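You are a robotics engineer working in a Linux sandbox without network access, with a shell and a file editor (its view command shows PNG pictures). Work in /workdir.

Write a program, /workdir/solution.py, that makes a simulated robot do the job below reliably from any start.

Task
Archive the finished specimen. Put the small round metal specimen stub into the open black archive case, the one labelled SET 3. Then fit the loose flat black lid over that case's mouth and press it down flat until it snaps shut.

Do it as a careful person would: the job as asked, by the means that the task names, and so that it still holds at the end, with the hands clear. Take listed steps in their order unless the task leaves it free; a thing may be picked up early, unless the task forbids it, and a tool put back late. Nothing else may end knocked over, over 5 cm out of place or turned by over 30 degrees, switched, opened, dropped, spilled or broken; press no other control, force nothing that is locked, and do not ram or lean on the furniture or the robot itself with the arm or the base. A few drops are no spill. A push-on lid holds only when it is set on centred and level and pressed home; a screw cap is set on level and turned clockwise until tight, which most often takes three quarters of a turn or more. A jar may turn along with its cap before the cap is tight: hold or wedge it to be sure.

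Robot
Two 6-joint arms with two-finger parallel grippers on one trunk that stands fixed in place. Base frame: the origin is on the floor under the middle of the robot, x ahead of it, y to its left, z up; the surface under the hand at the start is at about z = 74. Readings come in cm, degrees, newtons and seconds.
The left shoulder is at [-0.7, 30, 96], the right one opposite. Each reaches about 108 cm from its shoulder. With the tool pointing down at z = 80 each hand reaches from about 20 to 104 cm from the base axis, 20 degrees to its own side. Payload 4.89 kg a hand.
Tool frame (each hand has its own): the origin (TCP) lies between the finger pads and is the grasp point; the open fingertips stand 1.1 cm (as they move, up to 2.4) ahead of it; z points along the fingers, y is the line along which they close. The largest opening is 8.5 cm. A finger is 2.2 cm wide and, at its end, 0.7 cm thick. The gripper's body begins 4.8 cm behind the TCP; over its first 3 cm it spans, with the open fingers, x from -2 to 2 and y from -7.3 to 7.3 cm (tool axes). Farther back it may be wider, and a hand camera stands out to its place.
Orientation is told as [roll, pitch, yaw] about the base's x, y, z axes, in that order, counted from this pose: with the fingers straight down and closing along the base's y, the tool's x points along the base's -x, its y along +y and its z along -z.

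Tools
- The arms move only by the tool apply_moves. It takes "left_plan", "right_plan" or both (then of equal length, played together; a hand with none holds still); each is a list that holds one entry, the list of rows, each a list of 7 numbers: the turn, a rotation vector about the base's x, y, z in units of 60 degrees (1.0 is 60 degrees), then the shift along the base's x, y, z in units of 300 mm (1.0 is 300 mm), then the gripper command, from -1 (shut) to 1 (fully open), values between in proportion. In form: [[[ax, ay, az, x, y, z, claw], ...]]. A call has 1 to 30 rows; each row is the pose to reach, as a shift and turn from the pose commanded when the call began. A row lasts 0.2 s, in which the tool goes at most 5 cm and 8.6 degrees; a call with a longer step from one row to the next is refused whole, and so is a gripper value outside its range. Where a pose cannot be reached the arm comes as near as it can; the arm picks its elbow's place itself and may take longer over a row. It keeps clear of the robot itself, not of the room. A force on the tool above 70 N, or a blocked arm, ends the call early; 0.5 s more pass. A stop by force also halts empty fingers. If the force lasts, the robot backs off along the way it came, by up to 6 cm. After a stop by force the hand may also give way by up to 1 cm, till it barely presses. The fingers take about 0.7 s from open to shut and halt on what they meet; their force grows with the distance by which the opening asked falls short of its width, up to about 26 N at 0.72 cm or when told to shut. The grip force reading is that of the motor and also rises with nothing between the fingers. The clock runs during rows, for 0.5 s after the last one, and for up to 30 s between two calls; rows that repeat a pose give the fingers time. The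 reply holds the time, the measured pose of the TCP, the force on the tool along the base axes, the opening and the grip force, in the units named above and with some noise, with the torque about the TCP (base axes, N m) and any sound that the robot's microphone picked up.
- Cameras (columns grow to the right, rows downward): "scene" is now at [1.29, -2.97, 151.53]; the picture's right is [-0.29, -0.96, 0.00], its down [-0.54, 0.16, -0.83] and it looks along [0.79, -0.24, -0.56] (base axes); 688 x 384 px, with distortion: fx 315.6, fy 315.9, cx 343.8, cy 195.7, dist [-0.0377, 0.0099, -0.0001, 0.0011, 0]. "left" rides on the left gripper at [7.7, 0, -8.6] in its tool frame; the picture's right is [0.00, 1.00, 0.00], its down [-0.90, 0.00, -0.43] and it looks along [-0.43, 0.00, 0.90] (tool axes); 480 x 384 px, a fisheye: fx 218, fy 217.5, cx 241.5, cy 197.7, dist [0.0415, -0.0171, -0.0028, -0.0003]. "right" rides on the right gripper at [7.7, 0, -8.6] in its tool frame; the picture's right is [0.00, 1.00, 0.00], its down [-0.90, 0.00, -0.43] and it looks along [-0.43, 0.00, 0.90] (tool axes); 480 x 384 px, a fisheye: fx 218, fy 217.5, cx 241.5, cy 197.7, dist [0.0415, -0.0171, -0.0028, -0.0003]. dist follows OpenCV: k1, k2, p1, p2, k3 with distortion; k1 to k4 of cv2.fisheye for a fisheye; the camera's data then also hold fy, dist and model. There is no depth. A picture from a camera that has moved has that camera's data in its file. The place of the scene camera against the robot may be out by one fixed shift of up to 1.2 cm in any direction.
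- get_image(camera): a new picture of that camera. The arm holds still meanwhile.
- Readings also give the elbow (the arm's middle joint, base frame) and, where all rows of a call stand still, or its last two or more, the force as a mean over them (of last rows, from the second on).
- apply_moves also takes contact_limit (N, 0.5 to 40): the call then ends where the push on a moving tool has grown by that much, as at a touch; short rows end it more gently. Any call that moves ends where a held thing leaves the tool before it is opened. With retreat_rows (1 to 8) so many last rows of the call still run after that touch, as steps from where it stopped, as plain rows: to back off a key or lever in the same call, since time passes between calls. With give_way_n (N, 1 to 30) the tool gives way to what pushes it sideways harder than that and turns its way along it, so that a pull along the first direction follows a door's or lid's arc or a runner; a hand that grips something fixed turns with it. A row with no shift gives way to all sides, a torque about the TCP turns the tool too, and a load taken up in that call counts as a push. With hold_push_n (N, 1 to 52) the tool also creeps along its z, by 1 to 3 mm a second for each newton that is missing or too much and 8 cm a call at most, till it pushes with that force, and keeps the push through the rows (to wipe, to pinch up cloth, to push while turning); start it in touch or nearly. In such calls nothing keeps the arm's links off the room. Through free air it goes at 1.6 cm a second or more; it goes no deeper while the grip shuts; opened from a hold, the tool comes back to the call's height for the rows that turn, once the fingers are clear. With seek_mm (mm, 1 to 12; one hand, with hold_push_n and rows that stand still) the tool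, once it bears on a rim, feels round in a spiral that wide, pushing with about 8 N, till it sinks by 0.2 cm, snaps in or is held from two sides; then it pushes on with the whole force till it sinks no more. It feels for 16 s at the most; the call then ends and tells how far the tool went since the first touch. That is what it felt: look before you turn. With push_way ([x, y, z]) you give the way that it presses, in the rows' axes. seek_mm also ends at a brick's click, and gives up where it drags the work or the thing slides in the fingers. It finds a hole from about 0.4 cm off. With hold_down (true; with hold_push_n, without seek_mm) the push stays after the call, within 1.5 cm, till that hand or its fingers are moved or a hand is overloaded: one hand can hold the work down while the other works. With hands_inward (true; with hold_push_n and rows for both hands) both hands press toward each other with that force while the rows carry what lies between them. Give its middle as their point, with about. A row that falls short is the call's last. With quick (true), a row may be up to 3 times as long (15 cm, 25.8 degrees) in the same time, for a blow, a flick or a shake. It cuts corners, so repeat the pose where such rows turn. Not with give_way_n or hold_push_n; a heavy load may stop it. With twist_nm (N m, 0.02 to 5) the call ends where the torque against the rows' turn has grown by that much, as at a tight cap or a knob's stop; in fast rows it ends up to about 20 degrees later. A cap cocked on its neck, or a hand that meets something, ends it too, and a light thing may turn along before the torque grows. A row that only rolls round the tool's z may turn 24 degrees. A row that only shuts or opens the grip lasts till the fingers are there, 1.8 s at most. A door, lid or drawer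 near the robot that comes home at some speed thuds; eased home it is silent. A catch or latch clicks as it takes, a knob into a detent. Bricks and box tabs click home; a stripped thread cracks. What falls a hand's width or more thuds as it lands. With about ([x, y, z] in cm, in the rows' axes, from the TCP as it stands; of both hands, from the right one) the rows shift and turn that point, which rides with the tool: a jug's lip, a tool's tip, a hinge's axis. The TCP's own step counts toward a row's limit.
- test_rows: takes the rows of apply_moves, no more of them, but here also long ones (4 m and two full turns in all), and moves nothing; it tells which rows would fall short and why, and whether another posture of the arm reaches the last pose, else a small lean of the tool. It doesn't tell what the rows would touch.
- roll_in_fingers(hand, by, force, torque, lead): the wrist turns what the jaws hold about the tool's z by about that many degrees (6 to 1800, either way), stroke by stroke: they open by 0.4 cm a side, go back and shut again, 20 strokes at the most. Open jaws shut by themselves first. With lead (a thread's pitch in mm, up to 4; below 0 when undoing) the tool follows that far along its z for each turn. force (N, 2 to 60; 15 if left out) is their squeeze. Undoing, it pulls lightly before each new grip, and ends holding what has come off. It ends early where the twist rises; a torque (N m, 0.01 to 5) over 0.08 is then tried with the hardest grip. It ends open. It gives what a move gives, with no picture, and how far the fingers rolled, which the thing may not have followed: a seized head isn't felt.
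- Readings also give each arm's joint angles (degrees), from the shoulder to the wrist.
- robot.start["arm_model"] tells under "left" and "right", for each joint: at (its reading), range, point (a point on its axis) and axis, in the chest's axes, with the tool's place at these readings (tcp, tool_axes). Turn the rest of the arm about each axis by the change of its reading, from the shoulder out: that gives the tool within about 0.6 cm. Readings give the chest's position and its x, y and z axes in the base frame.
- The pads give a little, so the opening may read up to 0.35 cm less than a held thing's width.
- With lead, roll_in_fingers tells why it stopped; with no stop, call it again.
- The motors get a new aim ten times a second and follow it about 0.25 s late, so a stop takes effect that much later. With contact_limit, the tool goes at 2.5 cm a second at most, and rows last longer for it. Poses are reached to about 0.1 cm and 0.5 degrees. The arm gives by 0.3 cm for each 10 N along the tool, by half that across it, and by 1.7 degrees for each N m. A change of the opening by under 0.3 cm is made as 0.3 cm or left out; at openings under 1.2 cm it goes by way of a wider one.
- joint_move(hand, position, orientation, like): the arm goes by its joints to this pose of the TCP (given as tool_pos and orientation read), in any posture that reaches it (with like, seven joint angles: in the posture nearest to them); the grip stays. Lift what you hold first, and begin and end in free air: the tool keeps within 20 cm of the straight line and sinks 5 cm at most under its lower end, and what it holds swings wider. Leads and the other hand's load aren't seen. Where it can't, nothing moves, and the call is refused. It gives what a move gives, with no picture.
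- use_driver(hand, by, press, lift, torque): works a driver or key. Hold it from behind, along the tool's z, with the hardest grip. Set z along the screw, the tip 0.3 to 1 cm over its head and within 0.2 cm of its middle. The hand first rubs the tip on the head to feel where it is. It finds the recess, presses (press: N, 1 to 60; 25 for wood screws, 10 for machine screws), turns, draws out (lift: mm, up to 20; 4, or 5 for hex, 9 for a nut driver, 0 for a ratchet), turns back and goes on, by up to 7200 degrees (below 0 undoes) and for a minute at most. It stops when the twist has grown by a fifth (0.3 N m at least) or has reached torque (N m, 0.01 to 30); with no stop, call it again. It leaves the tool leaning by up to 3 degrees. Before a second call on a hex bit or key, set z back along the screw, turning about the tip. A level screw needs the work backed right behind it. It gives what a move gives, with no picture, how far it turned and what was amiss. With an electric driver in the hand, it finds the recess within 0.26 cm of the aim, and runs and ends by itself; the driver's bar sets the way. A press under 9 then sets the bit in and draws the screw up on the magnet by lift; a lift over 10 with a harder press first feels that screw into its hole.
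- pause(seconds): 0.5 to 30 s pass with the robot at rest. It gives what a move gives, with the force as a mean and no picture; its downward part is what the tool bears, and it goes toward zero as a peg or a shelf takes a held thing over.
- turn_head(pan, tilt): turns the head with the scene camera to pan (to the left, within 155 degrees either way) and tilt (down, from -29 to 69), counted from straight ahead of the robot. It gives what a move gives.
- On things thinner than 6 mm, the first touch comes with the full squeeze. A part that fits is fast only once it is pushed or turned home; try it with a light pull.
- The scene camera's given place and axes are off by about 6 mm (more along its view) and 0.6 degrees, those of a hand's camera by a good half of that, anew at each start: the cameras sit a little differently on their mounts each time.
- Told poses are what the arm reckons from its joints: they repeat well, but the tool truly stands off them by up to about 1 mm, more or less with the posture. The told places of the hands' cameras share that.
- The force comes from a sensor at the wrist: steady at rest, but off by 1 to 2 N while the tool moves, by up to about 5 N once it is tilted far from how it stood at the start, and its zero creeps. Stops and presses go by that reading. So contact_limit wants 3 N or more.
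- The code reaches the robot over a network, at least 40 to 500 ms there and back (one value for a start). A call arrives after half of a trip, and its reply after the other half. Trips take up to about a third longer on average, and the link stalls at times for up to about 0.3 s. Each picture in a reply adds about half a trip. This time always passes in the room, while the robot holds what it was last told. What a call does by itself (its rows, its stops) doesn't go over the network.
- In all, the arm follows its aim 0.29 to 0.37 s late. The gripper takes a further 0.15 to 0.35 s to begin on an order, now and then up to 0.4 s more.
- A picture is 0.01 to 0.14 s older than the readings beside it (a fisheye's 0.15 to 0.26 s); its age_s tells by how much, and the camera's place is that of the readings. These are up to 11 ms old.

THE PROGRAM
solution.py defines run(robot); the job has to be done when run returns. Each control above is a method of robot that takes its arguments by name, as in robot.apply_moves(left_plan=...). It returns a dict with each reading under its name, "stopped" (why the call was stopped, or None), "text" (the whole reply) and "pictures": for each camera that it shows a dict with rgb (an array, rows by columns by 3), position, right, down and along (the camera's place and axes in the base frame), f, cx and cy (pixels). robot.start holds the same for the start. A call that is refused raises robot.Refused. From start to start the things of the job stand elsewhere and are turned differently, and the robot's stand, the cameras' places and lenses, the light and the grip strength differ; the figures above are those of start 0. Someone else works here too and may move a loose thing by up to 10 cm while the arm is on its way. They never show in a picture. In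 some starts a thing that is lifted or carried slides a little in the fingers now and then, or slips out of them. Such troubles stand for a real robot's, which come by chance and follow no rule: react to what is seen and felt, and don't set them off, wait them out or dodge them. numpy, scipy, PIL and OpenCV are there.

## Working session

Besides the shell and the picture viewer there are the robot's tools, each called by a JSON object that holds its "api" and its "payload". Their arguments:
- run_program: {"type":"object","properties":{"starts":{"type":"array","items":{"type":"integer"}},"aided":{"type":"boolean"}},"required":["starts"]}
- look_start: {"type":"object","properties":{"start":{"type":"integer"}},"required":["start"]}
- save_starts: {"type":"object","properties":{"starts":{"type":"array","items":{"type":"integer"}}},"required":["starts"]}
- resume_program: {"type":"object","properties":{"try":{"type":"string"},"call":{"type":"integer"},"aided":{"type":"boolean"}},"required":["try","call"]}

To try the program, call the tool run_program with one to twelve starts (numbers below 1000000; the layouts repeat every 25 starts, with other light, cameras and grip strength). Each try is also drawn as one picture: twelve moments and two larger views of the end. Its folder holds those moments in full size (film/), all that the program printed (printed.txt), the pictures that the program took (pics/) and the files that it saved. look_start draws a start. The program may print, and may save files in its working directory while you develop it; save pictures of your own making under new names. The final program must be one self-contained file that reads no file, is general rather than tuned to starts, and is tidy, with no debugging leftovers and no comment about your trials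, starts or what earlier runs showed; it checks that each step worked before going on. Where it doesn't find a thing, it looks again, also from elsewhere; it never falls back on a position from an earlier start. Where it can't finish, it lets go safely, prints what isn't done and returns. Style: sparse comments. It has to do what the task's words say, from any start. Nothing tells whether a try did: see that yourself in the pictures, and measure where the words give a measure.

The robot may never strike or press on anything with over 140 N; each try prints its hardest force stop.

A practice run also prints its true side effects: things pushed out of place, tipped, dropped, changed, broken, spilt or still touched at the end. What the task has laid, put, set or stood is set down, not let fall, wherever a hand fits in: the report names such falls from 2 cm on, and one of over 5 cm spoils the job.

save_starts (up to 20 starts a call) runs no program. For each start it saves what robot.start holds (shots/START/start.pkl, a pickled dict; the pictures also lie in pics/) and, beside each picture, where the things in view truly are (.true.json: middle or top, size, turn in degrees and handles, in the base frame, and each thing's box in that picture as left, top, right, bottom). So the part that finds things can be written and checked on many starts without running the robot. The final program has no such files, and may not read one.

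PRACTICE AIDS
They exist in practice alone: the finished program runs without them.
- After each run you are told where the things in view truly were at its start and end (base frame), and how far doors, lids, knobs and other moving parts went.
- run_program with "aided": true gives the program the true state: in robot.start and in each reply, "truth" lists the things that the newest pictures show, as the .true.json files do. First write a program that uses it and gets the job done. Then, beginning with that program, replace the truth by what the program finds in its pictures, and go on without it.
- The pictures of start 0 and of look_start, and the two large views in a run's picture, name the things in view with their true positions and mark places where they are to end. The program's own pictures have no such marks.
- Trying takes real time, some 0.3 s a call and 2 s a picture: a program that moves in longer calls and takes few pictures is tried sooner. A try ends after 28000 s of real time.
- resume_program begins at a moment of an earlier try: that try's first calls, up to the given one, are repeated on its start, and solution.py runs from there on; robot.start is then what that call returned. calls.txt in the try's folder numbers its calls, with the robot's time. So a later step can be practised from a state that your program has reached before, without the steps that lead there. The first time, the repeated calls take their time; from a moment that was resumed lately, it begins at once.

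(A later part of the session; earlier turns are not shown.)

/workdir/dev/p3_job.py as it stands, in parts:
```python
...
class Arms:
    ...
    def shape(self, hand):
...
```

{"api": "run_program", "payload": {"starts": [161,162,163,164,165,166,167,168,169,170,171,175]}}

```text
start 161: the program ran to its end; ended at 172 s after 87 calls; force stops 0; side effects: none; picture: runs/056_start161/film.png
truly, at the start (base frame, cm): specimen stub middle [57.6, 19.4, 74.9], turned 45.0 degrees; slide archive case middle [80.0, -17.4, 83.2], turned -90.0 degrees; sputter coater lid middle [67.8, -54.5, 115.4], turned to -0.0 degrees (shut 0.0, open 88.0); sputter coater power switch middle [49.3, -45.0, 88.5], turned to -0.0 degrees (shut 0.0, open 36.0); ring binder middle [74.0, 9.5, 88.5], turned -90.0 degrees; slide archive case lid middle [80.0, -1.0, 92.7], turned -90.0 degrees; sputter coater timer knob middle [49.7, -57.0, 88.0], turned to 0.0 degrees (shut 0.0, open 180.0); sputter coater pump button middle [41.8, -48.0, 80.7], slid to -0.0 (shut 0.0, open 0.3)
truly, at the end (base frame, cm): specimen stub middle [73.1, -18.9, 75.5], turned 129.0 degrees; slide archive case middle [79.9, -17.4, 83.2], turned -90.0 degrees; slide archive case lid middle [79.9, -17.4, 92.7], turned -89.0 degrees; slide archive case lid middle [80.0, -9.2, 92.7], turned -90.0 degrees; sputter coater lid middle [67.8, -54.5, 115.4], turned to -0.0 degrees (shut 0.0, open 88.0); slide archive case lid middle [80.0, -1.0, 92.7], turned -90.0 degrees; sputter coater power switch middle [49.3, -45.0, 88.5], turned to -0.0 degrees (shut 0.0, open 36.0); slide archive case middle [80.0, -9.2, 83.2], turned -90.0 degrees; printed sheet middle [64.0, 37.0, 74.0],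 its own corners [[54.7, 22.0, 74.1], [76.2, 24.3, 74.0], [73.3, 52.0, 74.0], [51.8, 49.7, 74.0]], 100% lying open; ring binder middle [74.0, 9.5, 88.5], turned -90.0 degrees; filament box middle [59.0, -5.0, 75.7], turned 0.0 degrees; slide archive case middle [80.0, -1.0, 83.2], turned -90.0 degrees
truly, parts that move: sputter coater lid turns from 0 (shut) to 88 (open) degrees: -0 at the start, -0 to -0 on the way, -0 at the end; sputter coater power switch turns from 0 (shut) to 36 (open) degrees: -0 at the start, -0 to -0 on the way, -0 at the end; sputter coater timer knob turns from 0 (shut) to 180 (open) degrees: 0 at the start, 0 to 0 on the way, 0 at the end; sputter coater pump button slides from 0 (shut) to 3 (open) mm: -0 at the start, -0 to -0 on the way, -0 at the end; plastic tower top drawer slides from 0 (shut) to 260 (open) mm: 0 at the start, 0 to 0 on the way, 0 at the end
Trouble: the stub slipped out of the right hand.
Done: the stub is in the case and the lid has snapped shut.

start 162: the program ran to its end; ended at 190 s after 94 calls; force stops 0; side effects: none; picture: runs/056_start162/film.png
truly, at the start (base frame, cm): specimen stub middle [80.2, 21.1, 74.9], turned 165.0 degrees; slide archive case middle [63.2, -31.7, 83.2], turned -95.0 degrees; sputter coater lid middle [67.8, -64.5, 115.4], turned to -0.0 degrees (shut 0.0, open 88.0); sputter coater power switch middle [49.3, -55.0, 88.5], turned to -0.0 degrees (shut 0.0, open 36.0); ring binder middle [74.0, -0.5, 88.5], turned -90.0 degrees; sputter coater timer knob middle [49.7, -67.0, 88.0], turned to 0.0 degrees (shut 0.0, open 180.0); slide archive case lid middle [80.0, -11.0, 92.7], turned -90.0 degrees; sputter coater pump button middle [41.8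, -58.0, 80.7], slid to -0.0 (shut 0.0, open 0.3)
truly, at the end (base frame, cm): specimen stub middle [66.4, -30.0, 75.5], turned 98.0 degrees; slide archive case middle [63.3, -31.6, 83.2], turned -95.0 degrees; slide archive case lid middle [63.3, -31.6, 92.7], turned -95.0 degrees; slide archive case lid middle [80.0, -19.2, 92.7], turned -90.0 degrees; sputter coater lid middle [67.8, -64.5, 115.4], turned to -0.0 degrees (shut 0.0, open 88.0); slide archive case lid middle [80.0, -11.0, 92.7], turned -90.0 degrees; sputter coater power switch middle [49.3, -55.0, 88.5], turned to -0.0 degrees (shut 0.0, open 36.0); slide archive case middle [80.0, -19.2, 83.2], turned -90.0 degrees; printed sheet middle [64.0, 27.0, 74.0], its own corners [[54.7, 12.0, 74.1], [76.2, 14.3, 74.0], [73.3, 42.0, 74.0], [51.8, 39.7, 74.0]], 100% lying open; ring binder middle [74.0, -0.5, 88.5], turned -90.0 degrees; filament box middle [59.0, -15.0, 75.7], turned 0.0 degrees; slide archive case middle [80.0, -11.0, 83.2], turned -90.0 degrees
truly, parts that move: sputter coater lid turns from 0 (shut) to 88 (open) degrees: -0 at the start, -0 to -0 on the way, -0 at the end; sputter coater power switch turns from 0 (shut) to 36 (open) degrees: -0 at the start, -0 to -0 on the way, -0 at the end; sputter coater timer knob turns from 0 (shut) to 180 (open) degrees: 0 at the start, 0 to 0 on the way, 0 at the end; sputter coater pump button slides from 0 (shut) to 3 (open) mm: -0 at the start, -0 to -0 on the way, -0 at the end; sputter coater coat button slides from 0 (shut) to 3 (open) mm: -0 at the start, -0 to -0 on the way, -0 at the end; plastic tower top drawer slides from 0 (shut) to 260 (open) mm: 0 at the start, 0 to 0 on the way, 0 at the end
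Done: the stub is in the case and the lid has snapped shut.

start 163: the program ran to its end; ended at 188 s after 97 calls; force stops 0; side effects: none; picture: runs/056_start163/film.png
truly, at the start (base frame, cm): specimen stub middle [86.3, 38.3, 74.9], turned -180.0 degrees; slide archive case middle [54.0, -25.2, 83.2], turned 74.0 degrees; ring binder middle [69.0, 4.5, 88.5], turned -90.0 degrees; slide archive case lid middle [75.0, -6.0, 92.7], turned -90.0 degrees; slide archive case lid middle [75.0, -14.2, 92.7], turned -90.0 degrees; sputter coater lid middle [62.8, -59.5, 115.4], turned to -0.0 degrees (shut 0.0, open 88.0); slide archive case lid middle [54.0, -10.0, 77.8], turned -90.0 degrees
truly, at the end (base frame, cm): 
truly, parts that move: sputter coater lid turns from 0 (shut) to 88 (open) degrees: -0 at the start, -0 to -0 on the way, -0 at the end; sputter coater power switch turns from 0 (shut) to 36 (open) degrees: -0 at the start, -0 to -0 on the way, -0 at the end; sputter coater pump button slides from 0 (shut) to 3 (open) mm: -0 at the start, -0 to -0 on the way, -0 at the end; sputter coater timer knob turns from 0 (shut) to 180 (open) degrees: 0 at the start, 0 to 0 on the way, 0 at the end; sputter coater coat button slides from 0 (shut) to 3 (open) mm: -0 at the start, -0 to -0 on the way, -0 at the end; plastic tower top drawer slides from 0 (shut) to 260 (open) mm: 0 at the start, 0 to 0 on the way, 0 at the end
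Done: the stub is in the case and the lid has snapped shut.

start 164: the program ran to its end; ended at 191 s after 95 calls; force stops 0; side effects: none; picture: runs/056_start164/film.png
truly, at the start (base frame, cm): specimen stub middle [82.8, 33.1, 74.9], turned -179.0 degrees; slide archive case middle [78.8, -27.2, 83.2], turned -97.0 degrees; sputter coater power switch middle [54.3, -50.0, 88.5], turned to -0.0 degrees (shut 0.0, open 36.0); sputter coater lid middle [72.8, -59.5, 115.4], turned to -0.0 degrees (shut 0.0, open 88.0); sputter coater pump button middle [46.8, -53.0, 80.7], slid to -0.0 (shut 0.0, open 0.3); sputter coater timer knob middle [54.7, -62.0, 88.0], turned to 0.0 degrees (shut 0.0, open 180.0)
truly, at the end (base frame, cm): specimen stub middle [77.5, -28.7, 75.2], turned -156.0 degrees; slide archive case middle [78.7, -27.2, 83.2], turned -97.0 degrees; slide archive case lid middle [78.7, -27.2, 92.7], turned -96.0 degrees; slide archive case lid middle [85.0, -14.2, 92.7], turned -90.0 degrees; sputter coater lid middle [72.8, -59.5, 115.4], turned to -0.0 degrees (shut 0.0, open 88.0); slide archive case lid middle [85.0, -6.0, 92.7], turned -90.0 degrees; sputter coater power switch middle [54.3, -50.0, 88.5], turned to -0.0 degrees (shut 0.0, open 36.0); slide archive case middle [85.0, -14.2, 83.2], turned -90.0 degrees; printed sheet middle [69.0, 32.0, 74.0], its own corners [[59.7, 17.0, 74.1], [81.2, 19.3, 74.0], [78.3, 47.0, 74.0], [56.8, 44.7, 74.0]], 100% lying open; ring binder middle [79.0, 4.5, 88.5], turned -90.0 degrees; filament box middle [64.0, -10.0, 75.7], turned 0.0 degrees; slide archive case middle [85.0, -6.0, 83.2], turned -90.0 degrees
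truly, parts that move: sputter coater power switch turns from 0 (shut) to 36 (open) degrees: -0 at the start, -0 to -0 on the way, -0 at the end; sputter coater lid turns from 0 (shut) to 88 (open) degrees: -0 at the start, -0 to -0 on the way, -0 at the end; sputter coater pump button slides from 0 (shut) to 3 (open) mm: -0 at the start, -0 to -0 on the way, -0 at the end; sputter coater timer knob turns from 0 (shut) to 180 (open) degrees: 0 at the start, 0 to 0 on the way, 0 at the end; plastic tower top drawer slides from 0 (shut) to 260 (open) mm: 0 at the start, 0 to 0 on the way, 0 at the end; sputter coater coat button slides from 0 (shut) to 3 (open) mm: -0 at the start, -0 to -0 on the way, -0 at the end
Done: the stub is in the case and the lid has snapped shut.

start 165: the program ran to its end; ended at 200 s after 93 calls; force stops 0; side effects: none; picture: runs/056_start165/film.png
truly, at the start (base frame, cm): specimen stub middle [81.9, 33.1, 74.9], turned -144.0 degrees; slide archive case middle [51.1, -32.5, 83.2], turned 100.0 degrees; sputter coater lid middle [62.8, -64.5, 115.4], turned to -0.0 degrees (shut 0.0, open 88.0); sputter coater power switch middle [44.3, -55.0, 88.5], turned to -0.0 degrees (shut 0.0, open 36.0); sputter coater timer knob middle [44.7, -67.0, 88.0], turned to 0.0 degrees (shut 0.0, open 180.0); slide archive case lid middle [75.0, -19.2, 92.7], turned -90.0 degrees; sputter coater pump button middle [36.8, -58.0, 80.7], slid to -0.0 (shut 0.0, open 0.3)
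truly, at the end (base frame, cm): specimen stub middle [57.1, -31.5, 75.5], turned 165.0 degrees; slide archive case middle [51.1, -32.5, 83.2], turned 100.0 degrees; slide archive case lid middle [51.1, -32.5, 92.7], turned -80.0 degrees; slide archive case lid middle [75.0, -19.2, 92.7], turned -90.0 degrees; sputter coater lid middle [62.8, -64.5, 115.4], turned to -0.0 degrees (shut 0.0, open 88.0); slide archive case lid middle [75.0, -11.0, 92.7], turned -90.0 degrees; sputter coater power switch middle [44.3, -55.0, 88.5], turned to -0.0 degrees (shut 0.0, open 36.0); slide archive case middle [75.0, -19.2, 83.2], turned -90.0 degrees; printed sheet middle [59.0, 27.0, 74.0], its own corners [[49.7, 12.0, 74.1], [71.2, 14.3, 74.0], [68.3, 42.0, 74.0], [46.8, 39.7, 74.0]], 100% lying open; ring binder middle [69.0, -0.5, 88.5], turned -90.0 degrees; filament box middle [54.0, -15.0, 75.7], turned 0.0 degrees; slide archive case middle [75.0, -11.0, 83.2], turned -90.0 degrees
truly, parts that move: sputter coater lid turns from 0 (shut) to 88 (open) degrees: -0 at the start, -0 to -0 on the way, -0 at the end; sputter coater power switch turns from 0 (shut) to 36 (open) degrees: -0 at the start, -0 to -0 on the way, -0 at the end; sputter coater timer knob turns from 0 (shut) to 180 (open) degrees: 0 at the start, 0 to 0 on the way, 0 at the end; sputter coater pump button slides from 0 (shut) to 3 (open) mm: -0 at the start, -0 to -0 on the way, -0 at the end; sputter coater coat button slides from 0 (shut) to 3 (open) mm: -0 at the start, -0 to -0 on the way, -0 at the end; plastic tower top drawer slides from 0 (shut) to 260 (open) mm: 0 at the start, 0 to 0 on the way, 0 at the end
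Done: the stub is in the case and the lid has snapped shut.

start 166: the program ran to its end; ended at 224 s after 103 calls; force stops 0; side effects: none; picture: runs/056_start166/film.png
truly, at the start (base frame, cm): specimen stub middle [74.5, 22.2, 74.9], turned -175.0 degrees; slide archive case middle [54.5, -28.2, 83.2], turned -116.0 degrees; sputter coater lid middle [62.8, -64.5, 115.4], turned to -0.0 degrees (shut 0.0, open 88.0); sputter coater power switch middle [44.3, -55.0, 88.5], turned to -0.0 degrees (shut 0.0, open 36.0); slide archive case lid middle [75.0, -19.2, 92.7], turned -90.0 degrees; sputter coater timer knob middle [44.7, -67.0, 88.0], turned to 0.0 degrees (shut 0.0, open 180.0); slide archive case lid middle [75.0, -11.0, 92.7], turned -90.0 degrees; sputter coater pump button middle [36.8, -58.0, 80.7], slid to -0.0 (shut 0.0, open 0.3); slide archive case lid middle [54.0, -15.0, 77.8], turned -90.0 degrees; slide archive case middle [75.0, -19.2, 83.2], turned -90.0 degrees
truly, at the end (base frame, cm): specimen stub middle [58.3, -30.4, 75.5], turned 63.0 degrees; slide archive case middle [54.5, -28.2, 83.2], turned -116.0 degrees; slide archive case lid middle [54.5, -28.2, 92.7], turned -117.0 degrees; slide archive case lid middle [75.0, -19.2, 92.7], turned -90.0 degrees; sputter coater lid middle [62.8, -64.5, 115.4], turned to -0.0 degrees (shut 0.0, open 88.0); slide archive case lid middle [75.0, -11.0, 92.7], turned -90.0 degrees; sputter coater power switch middle [44.3, -55.0, 88.5], turned to -0.0 degrees (shut 0.0, open 36.0); slide archive case middle [75.0, -19.2, 83.2], turned -90.0 degrees; printed sheet middle [59.0, 27.0, 74.0], its own corners [[49.7, 12.0, 74.1], [71.2, 14.3, 74.0], [68.3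, 42.0, 74.0], [46.8, 39.7, 74.0]], 100% lying open; ring binder middle [69.0, -0.5, 88.5], turned -90.0 degrees; filament box middle [54.0, -15.0, 75.7], turned 0.0 degrees; slide archive case middle [75.0, -11.0, 83.2], turned -90.0 degrees
truly, parts that move: sputter coater lid turns from 0 (shut) to 88 (open) degrees: -0 at the start, -0 to -0 on the way, -0 at the end; sputter coater power switch turns from 0 (shut) to 36 (open) degrees: -0 at the start, -0 to -0 on the way, -0 at the end; sputter coater timer knob turns from 0 (shut) to 180 (open) degrees: 0 at the start, 0 to 0 on the way, 0 at the end; sputter coater pump button slides from 0 (shut) to 3 (open) mm: -0 at the start, -0 to -0 on the way, -0 at the end; sputter coater coat button slides from 0 (shut) to 3 (open) mm: -0 at the start, -0 to -0 on the way, -0 at the end; plastic tower top drawer slides from 0 (shut) to 260 (open) mm: 0 at the start, 0 to 0 on the way, 0 at the end
Trouble: the left hand missed the stub.
Done: the stub is in the case and the lid has snapped shut.

start 167: the program ran to its end; ended at 192 s after 97 calls; force stops 0; side effects: none; picture: runs/056_start167/film.png
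truly, at the start (base frame, cm): specimen stub middle [80.7, 41.0, 74.9], turned -39.0 degrees; slide archive case middle [65.6, -24.5, 83.2], turned -88.0 degrees; ring binder middle [69.0, 4.5, 88.5], turned -90.0 degrees; sputter coater lid middle [62.8, -59.5, 115.4], turned to -0.0 degrees (shut 0.0, open 88.0); slide archive case lid middle [75.0, -6.0, 92.7], turned -90.0 degrees; sputter coater power switch middle [44.3, -50.0, 88.5], turned to -0.0 degrees (shut 0.0, open 36.0); slide archive case lid middle [75.0, -14.2, 92.7], turned -90.0 degrees
truly, at the end (base frame, cm): specimen stub middle [71.0, -24.0, 75.5], turned 22.0 degrees; slide archive case middle [65.6, -24.5, 83.2], turned -88.0 degrees; slide archive case lid middle [65.6, -24.5, 92.7], turned -88.0 degrees; slide archive case lid middle [75.0, -14.2, 92.7], turned -90.0 degrees; sputter coater lid middle [62.8, -59.5, 115.4], turned to -0.0 degrees (shut 0.0, open 88.0); slide archive case lid middle [75.0, -6.0, 92.7], turned -90.0 degrees; sputter coater power switch middle [44.3, -50.0, 88.5], turned to -0.0 degrees (shut 0.0, open 36.0); slide archive case middle [75.0, -14.2, 83.2], turned -90.0 degrees; printed sheet middle [59.0, 32.0, 74.0], its own corners [[49.7, 17.0, 74.1], [71.2, 19.3, 74.0], [68.3, 47.0, 74.0], [46.8, 44.7, 74.0]], 100% lying open; ring binder middle [69.0, 4.5, 88.5], turned -90.0 degrees; filament box middle [54.0, -10.0, 75.7], turned 0.0 degrees; slide archive case middle [75.0, -6.0, 83.2], turned -90.0 degrees
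truly, parts that move: sputter coater lid turns from 0 (shut) to 88 (open) degrees: -0 at the start, -0 to -0 on the way, -0 at the end; sputter coater power switch turns from 0 (shut) to 36 (open) degrees: -0 at the start, -0 to -0 on the way, -0 at the end; sputter coater timer knob turns from 0 (shut) to 180 (open) degrees: 0 at the start, 0 to 0 on the way, 0 at the end; sputter coater pump button slides from 0 (shut) to 3 (open) mm: -0 at the start, -0 to -0 on the way, -0 at the end; plastic tower top drawer slides from 0 (shut) to 260 (open) mm: 0 at the start, 0 to 0 on the way, 0 at the end; sputter coater coat button slides from 0 (shut) to 3 (open) mm: -0 at the start, -0 to -0 on the way, -0 at the end
Done: the stub is in the case and the lid has snapped shut.

start 168: the program ran to its end; ended at 183 s after 92 calls; force stops 0; side effects: none; picture: runs/056_start168/film.png
truly, at the start (base frame, cm): specimen stub middle [86.1, 20.0, 74.9], turned -36.0 degrees; slide archive case middle [66.9, -21.4, 83.2], turned 61.0 degrees; sputter coater lid middle [67.8, -54.5, 115.4], turned to -0.0 degrees (shut 0.0, open 88.0); sputter coater power switch middle [49.3, -45.0, 88.5], turned to -0.0 degrees (shut 0.0, open 36.0); slide archive case lid middle [80.0, -9.2, 92.7], turned -90.0 degrees; ring binder middle [74.0, 9.5, 88.5], turned -90.0 degrees; sputter coater timer knob middle [49.7, -57.0, 88.0], turned to 0.0 degrees (shut 0.0, open 180.0); slide archive case lid middle [80.0, -1.0, 92.7], turned -90.0 degrees
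truly, at the end (base frame, cm): specimen stub middle [62.1, -17.5, 75.5], turned 123.0 degrees; slide archive case middle [66.9, -21.5, 83.2], turned 61.0 degrees; slide archive case lid middle [66.9, -21.5, 92.7], turned -119.0 degrees; slide archive case lid middle [80.0, -9.2, 92.7], turned -90.0 degrees; sputter coater lid middle [67.8, -54.5, 115.4], turned to -0.0 degrees (shut 0.0, open 88.0); slide archive case lid middle [80.0, -1.0, 92.7], turned -90.0 degrees; sputter coater power switch middle [49.3, -45.0, 88.5], turned to -0.0 degrees (shut 0.0, open 36.0); slide archive case middle [80.0, -9.2, 83.2], turned -90.0 degrees; printed sheet middle [64.0, 37.0, 74.0], its own corners [[54.7, 22.0, 74.1], [76.2, 24.2, 74.0], [73.3, 52.0, 74.0], [51.8, 49.7, 74.0]], 100% lying open; ring binder middle [74.0, 9.5, 88.5], turned -90.0 degrees; filament box middle [59.0, -5.0, 75.7], turned 0.0 degrees; slide archive case middle [80.0, -1.0, 83.2], turned -90.0 degrees
truly, parts that move: sputter coater lid turns from 0 (shut) to 88 (open) degrees: -0 at the start, -0 to -0 on the way, -0 at the end; sputter coater power switch turns from 0 (shut) to 36 (open) degrees: -0 at the start, -0 to -0 on the way, -0 at the end; sputter coater timer knob turns from 0 (shut) to 180 (open) degrees: 0 at the start, 0 to 0 on the way, 0 at the end; sputter coater pump button slides from 0 (shut) to 3 (open) mm: -0 at the start, -0 to -0 on the way, -0 at the end; plastic tower top drawer slides from 0 (shut) to 260 (open) mm: 0 at the start, 0 to 0 on the way, 0 at the end
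Done: the stub is in the case and the lid has snapped shut.

start 169: the program ran to its end; ended at 279 s after 128 calls; force stops 0; side effects: none; picture: runs/056_start169/film.png
truly, at the start (base frame, cm): specimen stub middle [89.3, 14.5, 74.9], turned -69.0 degrees; slide archive case middle [56.8, -28.5, 83.2], turned 103.0 degrees; sputter coater lid middle [67.8, -64.5, 115.4], turned to -0.0 degrees (shut 0.0, open 88.0); sputter coater power switch middle [49.3, -55.0, 88.5], turned to -0.0 degrees (shut 0.0, open 36.0)
truly, at the end (base frame, cm): slide archive case middle [56.8, -28.5, 83.2], turned 103.0 degrees; slide archive case lid middle [56.8, -28.5, 92.7], turned -77.0 degrees; slide archive case lid middle [80.0, -19.2, 92.7], turned -90.0 degrees; sputter coater lid middle [67.8, -64.5, 115.4], turned to -0.0 degrees (shut 0.0, open 88.0); slide archive case lid middle [80.0, -11.0, 92.7], turned -90.0 degrees; sputter coater power switch middle [49.3, -55.0, 88.5], turned to -0.0 degrees (shut 0.0, open 36.0); slide archive case middle [80.0, -19.2, 83.2], turned -90.0 degrees; printed sheet middle [64.0, 27.0, 74.0], its own corners [[54.7, 12.0, 74.1], [76.2, 14.3, 74.0], [73.3, 42.0, 74.0], [51.8, 39.7, 74.0]], 100% lying open; ring binder middle [74.0, -0.5, 88.5], turned -90.0 degrees; filament box middle [59.0, -15.0, 75.7], turned 0.0 degrees; slide archive case middle [80.0, -11.0, 83.2], turned -90.0 degrees
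truly, parts that move: sputter coater lid turns from 0 (shut) to 88 (open) degrees: -0 at the start, -0 to -0 on the way, -0 at the end; sputter coater power switch turns from 0 (shut) to 36 (open) degrees: -0 at the start, -0 to -0 on the way, -0 at the end; sputter coater pump button slides from 0 (shut) to 3 (open) mm: -0 at the start, -0 to -0 on the way, -0 at the end; sputter coater timer knob turns from 0 (shut) to 180 (open) degrees: 0 at the start, 0 to 0 on the way, 0 at the end; sputter coater coat button slides from 0 (shut) to 3 (open) mm: -0 at the start, -0 to -0 on the way, -0 at the end; plastic tower top drawer slides from 0 (shut) to 260 (open) mm: 0 at the start, 0 to 0 on the way, 0 at the end
Trouble: the stub slipped out of the right hand.
Trouble: the stub slipped out of the right hand.
The stub does not show in the dark case, but it left the hand at its mouth and lies nowhere else.
Done: the stub is in the case and the lid has snapped shut.

start 170: the program ran to its end; ended at 190 s after 96 calls; force stops 0; side effects: none; picture: runs/056_start170/film.png
truly, at the start (base frame, cm): specimen stub middle [86.0, 41.6, 74.9], turned -100.0 degrees; slide archive case middle [58.4, -19.7, 83.2], turned 130.0 degrees; sputter coater lid middle [67.8, -54.5, 115.4], turned to -0.0 degrees (shut 0.0, open 88.0); sputter coater power switch middle [49.3, -45.0, 88.5], turned to -0.0 degrees (shut 0.0, open 36.0); ring binder middle [74.0, 9.5, 88.5], turned -90.0 degrees; sputter coater timer knob middle [49.7, -57.0, 88.0], turned to 0.0 degrees (shut 0.0, open 180.0); sputter coater pump button middle [41.8, -48.0, 80.7], slid to -0.0 (shut 0.0, open 0.3); slide archive case lid middle [80.0, -9.2, 92.7], turned -90.0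 degrees
truly, at the end (base frame, cm): specimen stub middle [54.1, -20.8, 75.5], turned -175.0 degrees; slide archive case middle [58.4, -19.7, 83.2], turned 130.0 degrees; slide archive case lid middle [58.4, -19.7, 92.7], turned -51.0 degrees; slide archive case lid middle [80.0, -9.2, 92.7], turned -90.0 degrees; sputter coater lid middle [67.8, -54.5, 115.4], turned to -0.0 degrees (shut 0.0, open 88.0); slide archive case lid middle [80.0, -1.0, 92.7], turned -90.0 degrees; sputter coater power switch middle [49.3, -45.0, 88.5], turned to -0.0 degrees (shut 0.0, open 36.0); slide archive case middle [80.0, -9.2, 83.2], turned -90.0 degrees; printed sheet middle [64.0, 36.8, 74.0], its own corners [[54.7, 21.8, 74.1], [76.2, 24.1, 74.0], [73.2, 51.8, 74.0], [51.7, 49.5, 74.0]], 100% lying open; ring binder middle [74.0, 9.5, 88.5], turned -90.0 degrees; filament box middle [59.0, -5.0, 75.7], turned 0.0 degrees; slide archive case middle [80.0, -1.0, 83.2], turned -90.0 degrees
truly, parts that move: sputter coater lid turns from 0 (shut) to 88 (open) degrees: -0 at the start, -0 to -0 on the way, -0 at the end; sputter coater power switch turns from 0 (shut) to 36 (open) degrees: -0 at the start, -0 to -0 on the way, -0 at the end; sputter coater timer knob turns from 0 (shut) to 180 (open) degrees: 0 at the start, 0 to 0 on the way, 0 at the end; sputter coater pump button slides from 0 (shut) to 3 (open) mm: -0 at the start, -0 to -0 on the way, -0 at the end; plastic tower top drawer slides from 0 (shut) to 260 (open) mm: 0 at the start, 0 to 0 on the way, 0 at the end; sputter coater coat button slides from 0 (shut) to 3 (open) mm: -0 at the start, -0 to -0 on the way, -0 at the end
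Trouble: the stub slipped out of the left hand.
Done: the stub is in the case and the lid has snapped shut.

start 171: the program ran to its end; ended at 197 s after 100 calls; force stops 0; side effects: none; picture: runs/056_start171/film.png
truly, at the start (base frame, cm): specimen stub middle [75.0, 33.0, 74.9], turned 146.0 degrees; slide archive case middle [63.1, -27.3, 83.2], turned 83.0 degrees; sputter coater lid middle [62.8, -59.5, 115.4], turned to -0.0 degrees (shut 0.0, open 88.0); sputter coater power switch middle [44.3, -50.0, 88.5], turned to -0.0 degrees (shut 0.0, open 36.0); ring binder middle [69.0, 4.5, 88.5], turned -90.0 degrees; slide archive case lid middle [75.0, -14.2, 92.7], turned -90.0 degrees; slide archive case lid middle [75.0, -6.0, 92.7], turned -90.0 degrees
truly, at the end (base frame, cm): specimen stub middle [69.3, -28.0, 75.2], turned -58.0 degrees; slide archive case middle [63.0, -27.2, 83.2], turned 83.0 degrees; slide archive case lid middle [63.0, -27.2, 92.7], turned -97.0 degrees; slide archive case lid middle [75.0, -14.2, 92.7], turned -90.0 degrees; sputter coater lid middle [62.8, -59.5, 115.4], turned to -0.0 degrees (shut 0.0, open 88.0); slide archive case lid middle [75.0, -6.0, 92.7], turned -90.0 degrees; sputter coater power switch middle [44.3, -50.0, 88.5], turned to -0.0 degrees (shut 0.0, open 36.0); slide archive case middle [75.0, -14.2, 83.2], turned -90.0 degrees; printed sheet middle [59.0, 32.0, 74.0], its own corners [[49.7, 17.0, 74.1], [71.2, 19.3, 74.0], [68.3, 47.0, 74.0], [46.8, 44.7, 74.0]], 100% lying open; ring binder middle [69.0, 4.5, 88.5], turned -90.0 degrees; filament box middle [54.0, -10.0, 75.7], turned 0.0 degrees; slide archive case middle [75.0, -6.0, 83.2], turned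 -90.0 degrees
truly, parts that move: sputter coater lid turns from 0 (shut) to 88 (open) degrees: -0 at the start, -0 to -0 on the way, -0 at the end; sputter coater power switch turns from 0 (shut) to 36 (open) degrees: -0 at the start, -0 to -0 on the way, -0 at the end; sputter coater timer knob turns from 0 (shut) to 180 (open) degrees: 0 at the start, 0 to 0 on the way, 0 at the end; sputter coater pump button slides from 0 (shut) to 3 (open) mm: -0 at the start, -0 to -0 on the way, -0 at the end; plastic tower top drawer slides from 0 (shut) to 260 (open) mm: 0 at the start, 0 to 0 on the way, 0 at the end
Trouble: the stub slipped out of the right hand.
Trouble: the stub slipped out of the right hand.
Done: the stub is in the case and the lid has snapped shut.

start 175: the program ran to its end; ended at 223 s after 97 calls; force stops 0; side effects: none; picture: runs/056_start175/film.png
truly, at the start (base frame, cm): specimen stub middle [84.7, 21.2, 74.9], turned 99.0 degrees; slide archive case middle [75.0, -17.4, 83.2], turned -90.0 degrees; sputter coater lid middle [62.8, -54.5, 115.4], turned to -0.0 degrees (shut 0.0, open 88.0); sputter coater power switch middle [44.3, -45.0, 88.5], turned to -0.0 degrees (shut 0.0, open 36.0); ring binder middle [69.0, 9.5, 88.5], turned -90.0 degrees; slide archive case lid middle [75.0, -9.2, 92.7], turned -90.0 degrees; slide archive case lid middle [75.0, -1.0, 92.7], turned -90.0 degrees; sputter coater timer knob middle [44.7, -57.0, 88.0], turned to 0.0 degrees (shut 0.0, open 180.0); slide archive case lid middle [54.0, -5.0, 77.8], turned -90.0 degrees; sputter coater pump button middle [36.7, -48.0, 80.7], slid to -0.0 (shut 0.0, open 0.3); filament box middle [54.0, -5.0, 75.7], turned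 0.0 degrees
truly, at the end (base frame, cm): specimen stub middle [74.6, -15.9, 75.5], turned 3.0 degrees; slide archive case middle [74.9, -17.3, 83.2], turned -90.0 degrees; slide archive case lid middle [74.9, -17.3, 92.7], turned -90.0 degrees; slide archive case lid middle [75.0, -9.2, 92.7], turned -90.0 degrees; sputter coater lid middle [62.8, -54.5, 115.4], turned to -0.0 degrees (shut 0.0, open 88.0); slide archive case lid middle [75.0, -1.0, 92.7], turned -90.0 degrees; sputter coater power switch middle [44.3, -45.0, 88.5], turned to -0.0 degrees (shut 0.0, open 36.0); slide archive case middle [75.0, -9.2, 83.2], turned -90.0 degrees; printed sheet middle [59.0, 37.0, 74.0], its own corners [[49.7, 22.0, 74.1], [71.2, 24.2, 74.0], [68.3, 52.0, 74.0], [46.8, 49.7, 74.0]], 100% lying open; ring binder middle [69.0, 9.5, 88.5], turned -90.0 degrees; filament box middle [54.0, -5.0, 75.7], turned 0.0 degrees; slide archive case middle [75.0, -1.0, 83.2], turned -90.0 degrees
truly, parts that move: sputter coater lid turns from 0 (shut) to 88 (open) degrees: -0 at the start, -0 to -0 on the way, -0 at the end; sputter coater power switch turns from 0 (shut) to 36 (open) degrees: -0 at the start, -0 to -0 on the way, -0 at the end; sputter coater timer knob turns from 0 (shut) to 180 (open) degrees: 0 at the start, 0 to 0 on the way, 0 at the end; sputter coater pump button slides from 0 (shut) to 3 (open) mm: -0 at the start, -0 to -0 on the way, -0 at the end; plastic tower top drawer slides from 0 (shut) to 260 (open) mm: 0 at the start, 0 to 0 on the way, 0 at the end
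Done: the stub is in the case and the lid has snapped shut.
```

View /workdir/runs/056_start163/film.png

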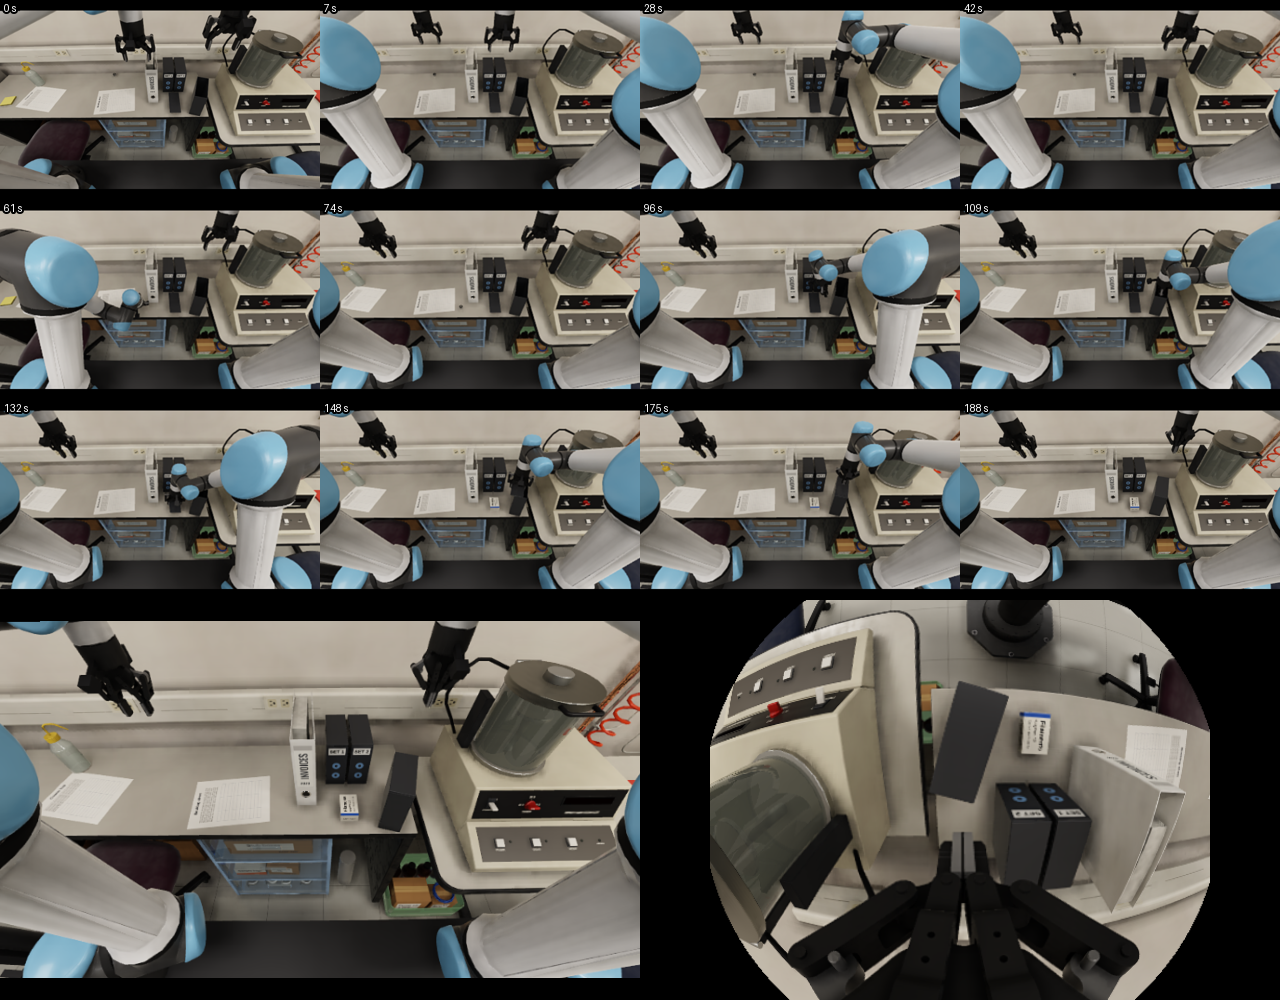

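```bash
cd /workdir; cp solution.py dev/solution_final.py; md5sum solution.py; ls runs/056_start169 runs/056_start163; echo; grep -n get_image runs/056_start169/calls.txt | cut -d: -f2 | tr '\n' ';'; echo; ls runs/056_start169/pics | grep png | tr '\n' ' '; echo; grep get_image runs/056_start163/calls.txt | tr '\n' ';'; tail -12 runs/056_start163/calls.txt
```

```text
438623c1aff4049dd9884044055c5fe8  solution.py
runs/056_start163:
calls.txt
film
film.png
pics
printed.txt
solution.py

runs/056_start169:
calls.txt
film
film.png
pics
printed.txt
solution.py

1 0.1 s get_image;3 5.1 s get_image;5 8.3 s get_image;7 10.9 s get_image;9 14.6 s get_image;11 19.9 s get_image;14 29.6 s get_image;16 34.9 s get_image;20 49.2 s get_image;34 80.8 s get_image;43 96.9 s get_image;46 105.7 s get_image;57 127.9 s get_image;59 129.6 s get_image;61 131.0 s get_image;63 133.9 s get_image;65 136.5 s get_image;67 139.9 s get_image;69 146.6 s get_image;71 153.7 s get_image;73 160.8 s get_image;75 169.7 s get_image;79 182.9 s get_image;81 189.7 s get_image;83 197.4 s get_image;85 204.2 s get_image;88 208.7 s get_image;96 222.4 s get_image;107 241.7 s get_image;120 261.3 s get_image;
000_left.png 000_right.png 000_scene.png 001_scene.png 003_left.png 006_right.png 009_right.png 011_right.png 014_right.png 018_right.png 021_right.png 027_left.png 046_right.png 057_right.png 061_right.png 075_right.png 077_right.png 079_right.png 082_right.png 084_right.png 086_right.png 089_right.png 091_right.png 094_right.png 097_right.png 102_left.png 104_left.png 107_left.png 109_right.png 113_right.png 122_right.png 134_right.png 149_right.png 
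1 0.1 s get_image;4 4.8 s get_image;6 7.5 s get_image;8 9.9 s get_image;10 13.3 s get_image;12 18.4 s get_image;15 28.0 s get_image;17 33.0 s get_image;21 47.1 s get_image;23 49.1 s get_image;25 50.5 s get_image;38 80.2 s get_image;47 100.9 s get_image;49 104.1 s get_image;55 119.9 s get_image;56 120.1 s get_image;59 124.3 s get_image;67 137.4 s get_image;76 153.3 s get_image;89 171.2 s get_image;86 168.3 s apply_moves
87 169.7 s apply_moves
88 171.2 s apply_moves
89 171.2 s get_image
90 173.5 s apply_moves
91 174.8 s apply_moves
92 178.6 s apply_moves
93 180.5 s apply_moves
94 182.4 s apply_moves
95 184.3 s apply_moves
96 185.4 s apply_moves
97 187.7 s apply_moves
```

```bash
cat > /workdir/solution.py <<'E'
def run(robot):
    for thing in robot.get_image(camera="right")["truth"]:
        if "stub" in str(thing) or "archive" in str(thing):
            print(thing)
E
```

```text
(no output)
```

{"api": "resume_program", "payload": {"try": "056_start163", "call": 54, "aided": true}}

```text
start 163: the program ran to its end; ended at 120 s after 1 calls; force stops 0; side effects: none; picture: runs/057_start163/film.png
truly, at the start (base frame, cm): specimen stub middle [86.3, 38.3, 74.9], turned -180.0 degrees; slide archive case middle [54.0, -25.2, 83.2], turned 74.0 degrees; ring binder middle [69.0, 4.5, 88.5], turned -90.0 degrees; slide archive case lid middle [75.0, -6.0, 92.7], turned -90.0 degrees; slide archive case lid middle [75.0, -14.2, 92.7], turned -90.0 degrees; sputter coater lid middle [62.8, -59.5, 115.4], turned to -0.0 degrees (shut 0.0, open 88.0); slide archive case lid middle [54.0, -10.0, 77.8], turned -90.0 degrees
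truly, at the end (base frame, cm): 
truly, parts that move: sputter coater lid turns from 0 (shut) to 88 (open) degrees: -0 at the start, -0 to -0 on the way, -0 at the end; sputter coater power switch turns from 0 (shut) to 36 (open) degrees: -0 at the start, -0 to -0 on the way, -0 at the end; sputter coater pump button slides from 0 (shut) to 3 (open) mm: -0 at the start, -0 to -0 on the way, -0 at the end; sputter coater timer knob turns from 0 (shut) to 180 (open) degrees: 0 at the start, 0 to 0 on the way, 0 at the end; sputter coater coat button slides from 0 (shut) to 3 (open) mm: -0 at the start, -0 to -0 on the way, -0 at the end; plastic tower top drawer slides from 0 (shut) to 260 (open) mm: 0 at the start, 0 to 0 on the way, 0 at the end
```

{"api": "resume_program", "payload": {"try": "056_start163", "call": 97, "aided": true}}

```text
start 163: the program ran to its end; ended at 188 s after 1 calls; force stops 0; side effects: none; picture: runs/058_start163/film.png
truly, at the start (base frame, cm): specimen stub middle [86.3, 38.3, 74.9], turned -180.0 degrees; slide archive case middle [54.0, -25.2, 83.2], turned 74.0 degrees; ring binder middle [69.0, 4.5, 88.5], turned -90.0 degrees; slide archive case lid middle [75.0, -6.0, 92.7], turned -90.0 degrees; slide archive case lid middle [75.0, -14.2, 92.7], turned -90.0 degrees; sputter coater lid middle [62.8, -59.5, 115.4], turned to -0.0 degrees (shut 0.0, open 88.0); slide archive case lid middle [54.0, -10.0, 77.8], turned -90.0 degrees
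truly, at the end (base frame, cm): slide archive case middle [54.0, -25.2, 83.2], turned 74.0 degrees; slide archive case lid middle [54.0, -25.2, 92.7], turned -106.0 degrees; slide archive case lid middle [75.0, -14.2, 92.7], turned -90.0 degrees; sputter coater lid middle [62.8, -59.5, 115.4], turned to -0.0 degrees (shut 0.0, open 88.0); slide archive case lid middle [75.0, -6.0, 92.7], turned -90.0 degrees; sputter coater power switch middle [44.3, -50.0, 88.5], turned to -0.0 degrees (shut 0.0, open 36.0); slide archive case middle [75.0, -14.2, 83.2], turned -90.0 degrees; printed sheet middle [59.0, 32.0, 74.0], its own corners [[49.7, 17.0, 74.1], [71.2, 19.2, 74.0], [68.3, 47.0, 74.0], [46.8, 44.7, 74.0]], 100% lying open; ring binder middle [69.0, 4.5, 88.5], turned -90.0 degrees; filament box middle [54.0, -10.0, 75.7], turned 0.0 degrees; slide archive case middle [75.0, -6.0, 83.2], turned -90.0 degrees
truly, parts that move: sputter coater lid turns from 0 (shut) to 88 (open) degrees: -0 at the start, -0 to -0 on the way, -0 at the end; sputter coater power switch turns from 0 (shut) to 36 (open) degrees: -0 at the start, -0 to -0 on the way, -0 at the end; sputter coater pump button slides from 0 (shut) to 3 (open) mm: -0 at the start, -0 to -0 on the way, -0 at the end; sputter coater timer knob turns from 0 (shut) to 180 (open) degrees: 0 at the start, 0 to 0 on the way, 0 at the end; sputter coater coat button slides from 0 (shut) to 3 (open) mm: -0 at the start, -0 to -0 on the way, -0 at the end
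{'name': 'slide archive case', 'centre': [54.0, -25.2, 83.2], 'size': [7.2, 17.0, 18.4], 'yaw': 74.0, 'tilt': 0, 'foot_top_z': [74.0, 92.4]}
{'name': 'slide archive case lid', 'centre': [54.0, -25.2, 92.7], 'size': [7.2, 17.0, 0.6], 'yaw': -106.0, 'tilt': 0, 'foot_top_z': [92.4, 93.0]}
{'name': 'slide archive case lid', 'centre': [75.0, -14.2, 92.7], 'size': [7.2, 17.0, 0.6], 'yaw': -90.0, 'tilt': 0, 'foot_top_z': [92.4, 93.0]}
{'name': 'slide archive case lid', 'centre': [75.0, -6.0, 92.7], 'size': [7.2, 17.0, 0.6], 'yaw': -90.0, 'tilt': 0, 'foot_top_z': [92.4, 93.0]}
{'name': 'slide archive case', 'centre': [75.0, -14.2, 83.2], 'size': [7.2, 17.0, 18.4], 'yaw': -90.0, 'tilt': 0, 'foot_top_z': [74.0, 92.4]}
{'name': 'slide archive case', 'centre': [75.0, -6.0, 83.2], 'size': [7.2, 17.0, 18.4], 'yaw': -90.0, 'tilt': 0, 'foot_top_z': [74.0, 92.4]}
```

{"api": "resume_program", "payload": {"try": "056_start169", "call": 56, "aided": true}}

```text
start 169: the program ran to its end; ended at 128 s after 1 calls; force stops 0; side effects: none; picture: runs/059_start169/film.png
truly, at the start (base frame, cm): specimen stub middle [89.3, 14.5, 74.9], turned -69.0 degrees; slide archive case middle [56.8, -28.5, 83.2], turned 103.0 degrees; sputter coater lid middle [67.8, -64.5, 115.4], turned to -0.0 degrees (shut 0.0, open 88.0); sputter coater power switch middle [49.3, -55.0, 88.5], turned to -0.0 degrees (shut 0.0, open 36.0)
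truly, at the end (base frame, cm): specimen stub middle [61.5, -25.1, 75.5], turned 173.0 degrees; slide archive case middle [56.9, -28.5, 83.2], turned 103.0 degrees; slide archive case lid middle [80.0, -19.2, 92.7], turned -90.0 degrees; slide archive case lid middle [59.0, -15.0, 77.8], turned -90.0 degrees; slide archive case lid middle [80.0, -11.0, 92.7], turned -90.0 degrees; filament box middle [59.0, -15.0, 75.7], turned 0.0 degrees; slide archive case middle [80.0, -19.2, 83.2], turned -90.0 degrees; sputter coater power switch middle [49.3, -55.0, 88.5], turned to -0.0 degrees (shut 0.0, open 36.0); slide archive case middle [80.0, -11.0, 83.2], turned -90.0 degrees; ring binder middle [74.0, -0.5, 88.5], turned -90.0 degrees; sputter coater lid middle [67.8, -64.5, 115.4], turned to -0.0 degrees (shut 0.0, open 88.0); sputter coater pump button middle [41.8, -58.0, 80.7], slid to -0.0 (shut 0.0, open 0.3); printed sheet middle [64.0, 27.0, 74.0], its own corners [[54.7, 12.0, 74.1], [76.2, 14.3, 74.0], [73.3, 42.0, 74.0], [51.8, 39.7, 74.0]], 100% lying open; sputter coater timer knob middle [49.7, -67.0, 88.0], turned to 0.0 degrees (shut 0.0, open 180.0)
truly, parts that move: sputter coater lid turns from 0 (shut) to 88 (open) degrees: -0 at the start, -0 to -0 on the way, -0 at the end; sputter coater power switch turns from 0 (shut) to 36 (open) degrees: -0 at the start, -0 to -0 on the way, -0 at the end; sputter coater pump button slides from 0 (shut) to 3 (open) mm: -0 at the start, -0 to -0 on the way, -0 at the end; sputter coater timer knob turns from 0 (shut) to 180 (open) degrees: 0 at the start, 0 to 0 on the way, 0 at the end; sputter coater coat button slides from 0 (shut) to 3 (open) mm: -0 at the start, -0 to -0 on the way, -0 at the end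; plastic tower top drawer slides from 0 (shut) to 260 (open) mm: 0 at the start, 0 to 0 on the way, 0 at the end
{'name': 'specimen stub', 'centre': [61.5, -25.1, 75.5], 'size': [2.5, 2.5, 1.8], 'yaw': 173.0, 'tilt': 92, 'foot_top_z': [73.8, 77.3]}
{'name': 'slide archive case', 'centre': [56.9, -28.5, 83.2], 'size': [7.2, 17.0, 18.4], 'yaw': 103.0, 'tilt': 0, 'foot_top_z': [74.0, 92.4]}
{'name': 'slide archive case lid', 'centre': [80.0, -19.2, 92.7], 'size': [7.2, 17.0, 0.6], 'yaw': -90.0, 'tilt': 0, 'foot_top_z': [92.4, 93.0]}
{'name': 'slide archive case lid', 'centre': [59.0, -15.0, 77.8], 'size': [7.2, 17.0, 0.6], 'yaw': -90.0, 'tilt': 0, 'foot_top_z': [77.5, 78.1]}
{'name': 'slide archive case lid', 'centre': [80.0, -11.0, 92.7], 'size': [7.2, 17.0, 0.6], 'yaw': -90.0, 'tilt': 0, 'foot_top_z': [92.4, 93.0]}
{'name': 'slide archive case', 'centre': [80.0, -19.2, 83.2], 'size': [7.2, 17.0, 18.4], 'yaw': -90.0, 'tilt': 0, 'foot_top_z': [74.0, 92.4]}
{'name': 'slide archive case', 'centre': [80.0, -11.0, 83.2], 'size': [7.2, 17.0, 18.4], 'yaw': -90.0, 'tilt': 0, 'foot_top_z': [74.0, 92.4]}
```

```bash
cd /workdir; cp dev/solution_final.py solution.py; md5sum solution.py runs/056_start169/solution.py
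```

```text
438623c1aff4049dd9884044055c5fe8  solution.py
438623c1aff4049dd9884044055c5fe8  runs/056_start169/solution.py
```

```bash
cd /workdir; ls runs/057_start163/pics runs/056_start163/pics | grep png | tr '\n' ' '; python3 - <<'E'
import cv2,glob,numpy as np
f=sorted(glob.glob('/workdir/runs/057_start163/pics/*right.png'))[-1]; print(f)
im=cv2.imread(f); a=cv2.resize((255*(im/255.)**.6).astype('u1'),None,fx=1.6,fy=1.6,interpolation=cv2.INTER_CUBIC)
c=cv2.GaussianBlur(im[40:250,170:310].astype('f4'),(0,0),.8); c=np.clip((c-np.percentile(c,5))*8,0,255).astype('u1')
c=cv2.resize(c,(int(140*a.shape[0]/210),a.shape[0]),interpolation=cv2.INTER_CUBIC)
cv2.imwrite('/workdir/pics/o.png',np.hstack([a,c]))
E
cat > /workdir/solution.py <<'E'
def run(robot):
    for dz in (0.0, -0.1, 0.05, 0.15):
        robot.apply_moves(right_plan=[[[0, 0, 0, 0, 0, dz, 1]] * 3])
        print([t for t in robot.get_image(camera="right")["truth"] if "stub" in str(t)])
E
```

```text
000_left.png 000_right.png 000_scene.png 001_scene.png 004_left.png 007_right.png 009_right.png 012_right.png 015_right.png 019_right.png 022_right.png 028_left.png 030_left.png 032_left.png 050_right.png 061_right.png 064_right.png 072_right.png 073_right.png 077_right.png 086_right.png 097_right.png 112_right.png 073_right.png /workdir/runs/057_start163/pics/073_right.png
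```

View /workdir/pics/o.png

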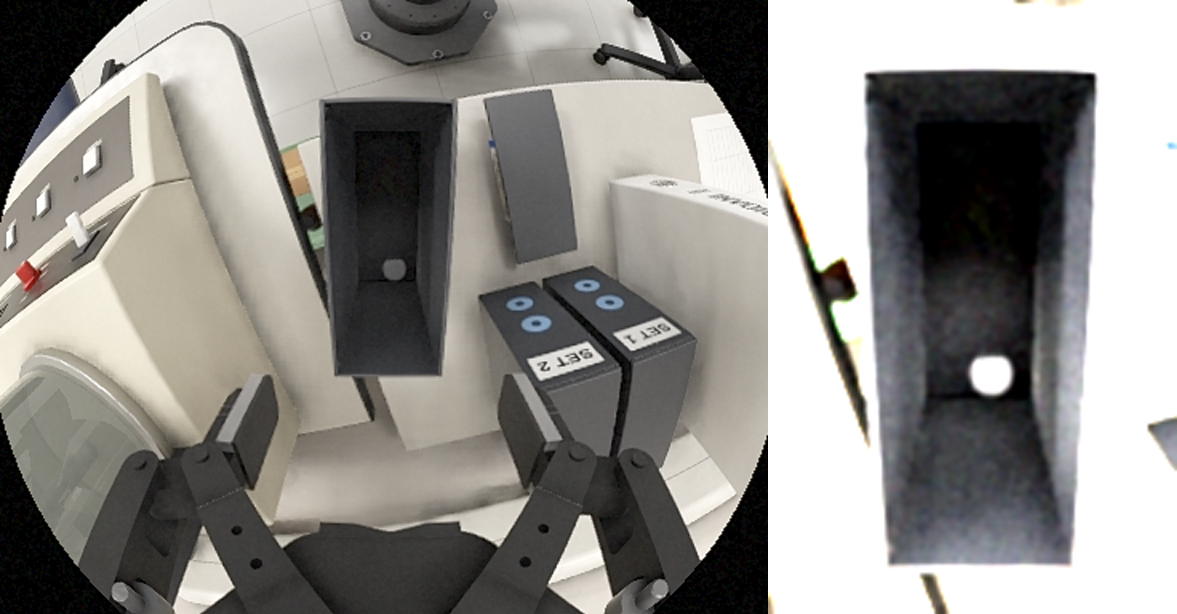

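{"api": "resume_program", "payload": {"try": "056_start163", "call": 54, "aided": true}}

```text
start 163: the program ran to its end; ended at 125 s after 8 calls; force stops 0; side effects: none; picture: runs/060_start163/film.png
truly, at the start (base frame, cm): specimen stub middle [86.3, 38.3, 74.9], turned -180.0 degrees; slide archive case middle [54.0, -25.2, 83.2], turned 74.0 degrees; ring binder middle [69.0, 4.5, 88.5], turned -90.0 degrees; slide archive case lid middle [75.0, -6.0, 92.7], turned -90.0 degrees; slide archive case lid middle [75.0, -14.2, 92.7], turned -90.0 degrees; sputter coater lid middle [62.8, -59.5, 115.4], turned to -0.0 degrees (shut 0.0, open 88.0); slide archive case lid middle [54.0, -10.0, 77.8], turned -90.0 degrees
truly, at the end (base frame, cm): 
truly, parts that move: sputter coater lid turns from 0 (shut) to 88 (open) degrees: -0 at the start, -0 to -0 on the way, -0 at the end
[]
[]
[]
[]
```

```bash
cd /workdir; cp dev/solution_final.py solution.py; md5sum solution.py
```

```text
438623c1aff4049dd9884044055c5fe8  solution.py
```

```bash
cat > /workdir/solution.py <<'E'
import pickle
def run(robot):
    out = []
    for i in range(16):
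        g = robot.get_image(camera="right")
        out.append(g["pictures"]["right"])
        print(i, len(g["truth"]), [t for t in g["truth"] if "stub" in str(t)], robot.pause(seconds=5.0).get("heard"))
    pickle.dump(out, open("watch.pkl", "wb"))
E
```

```text
(no output)
```

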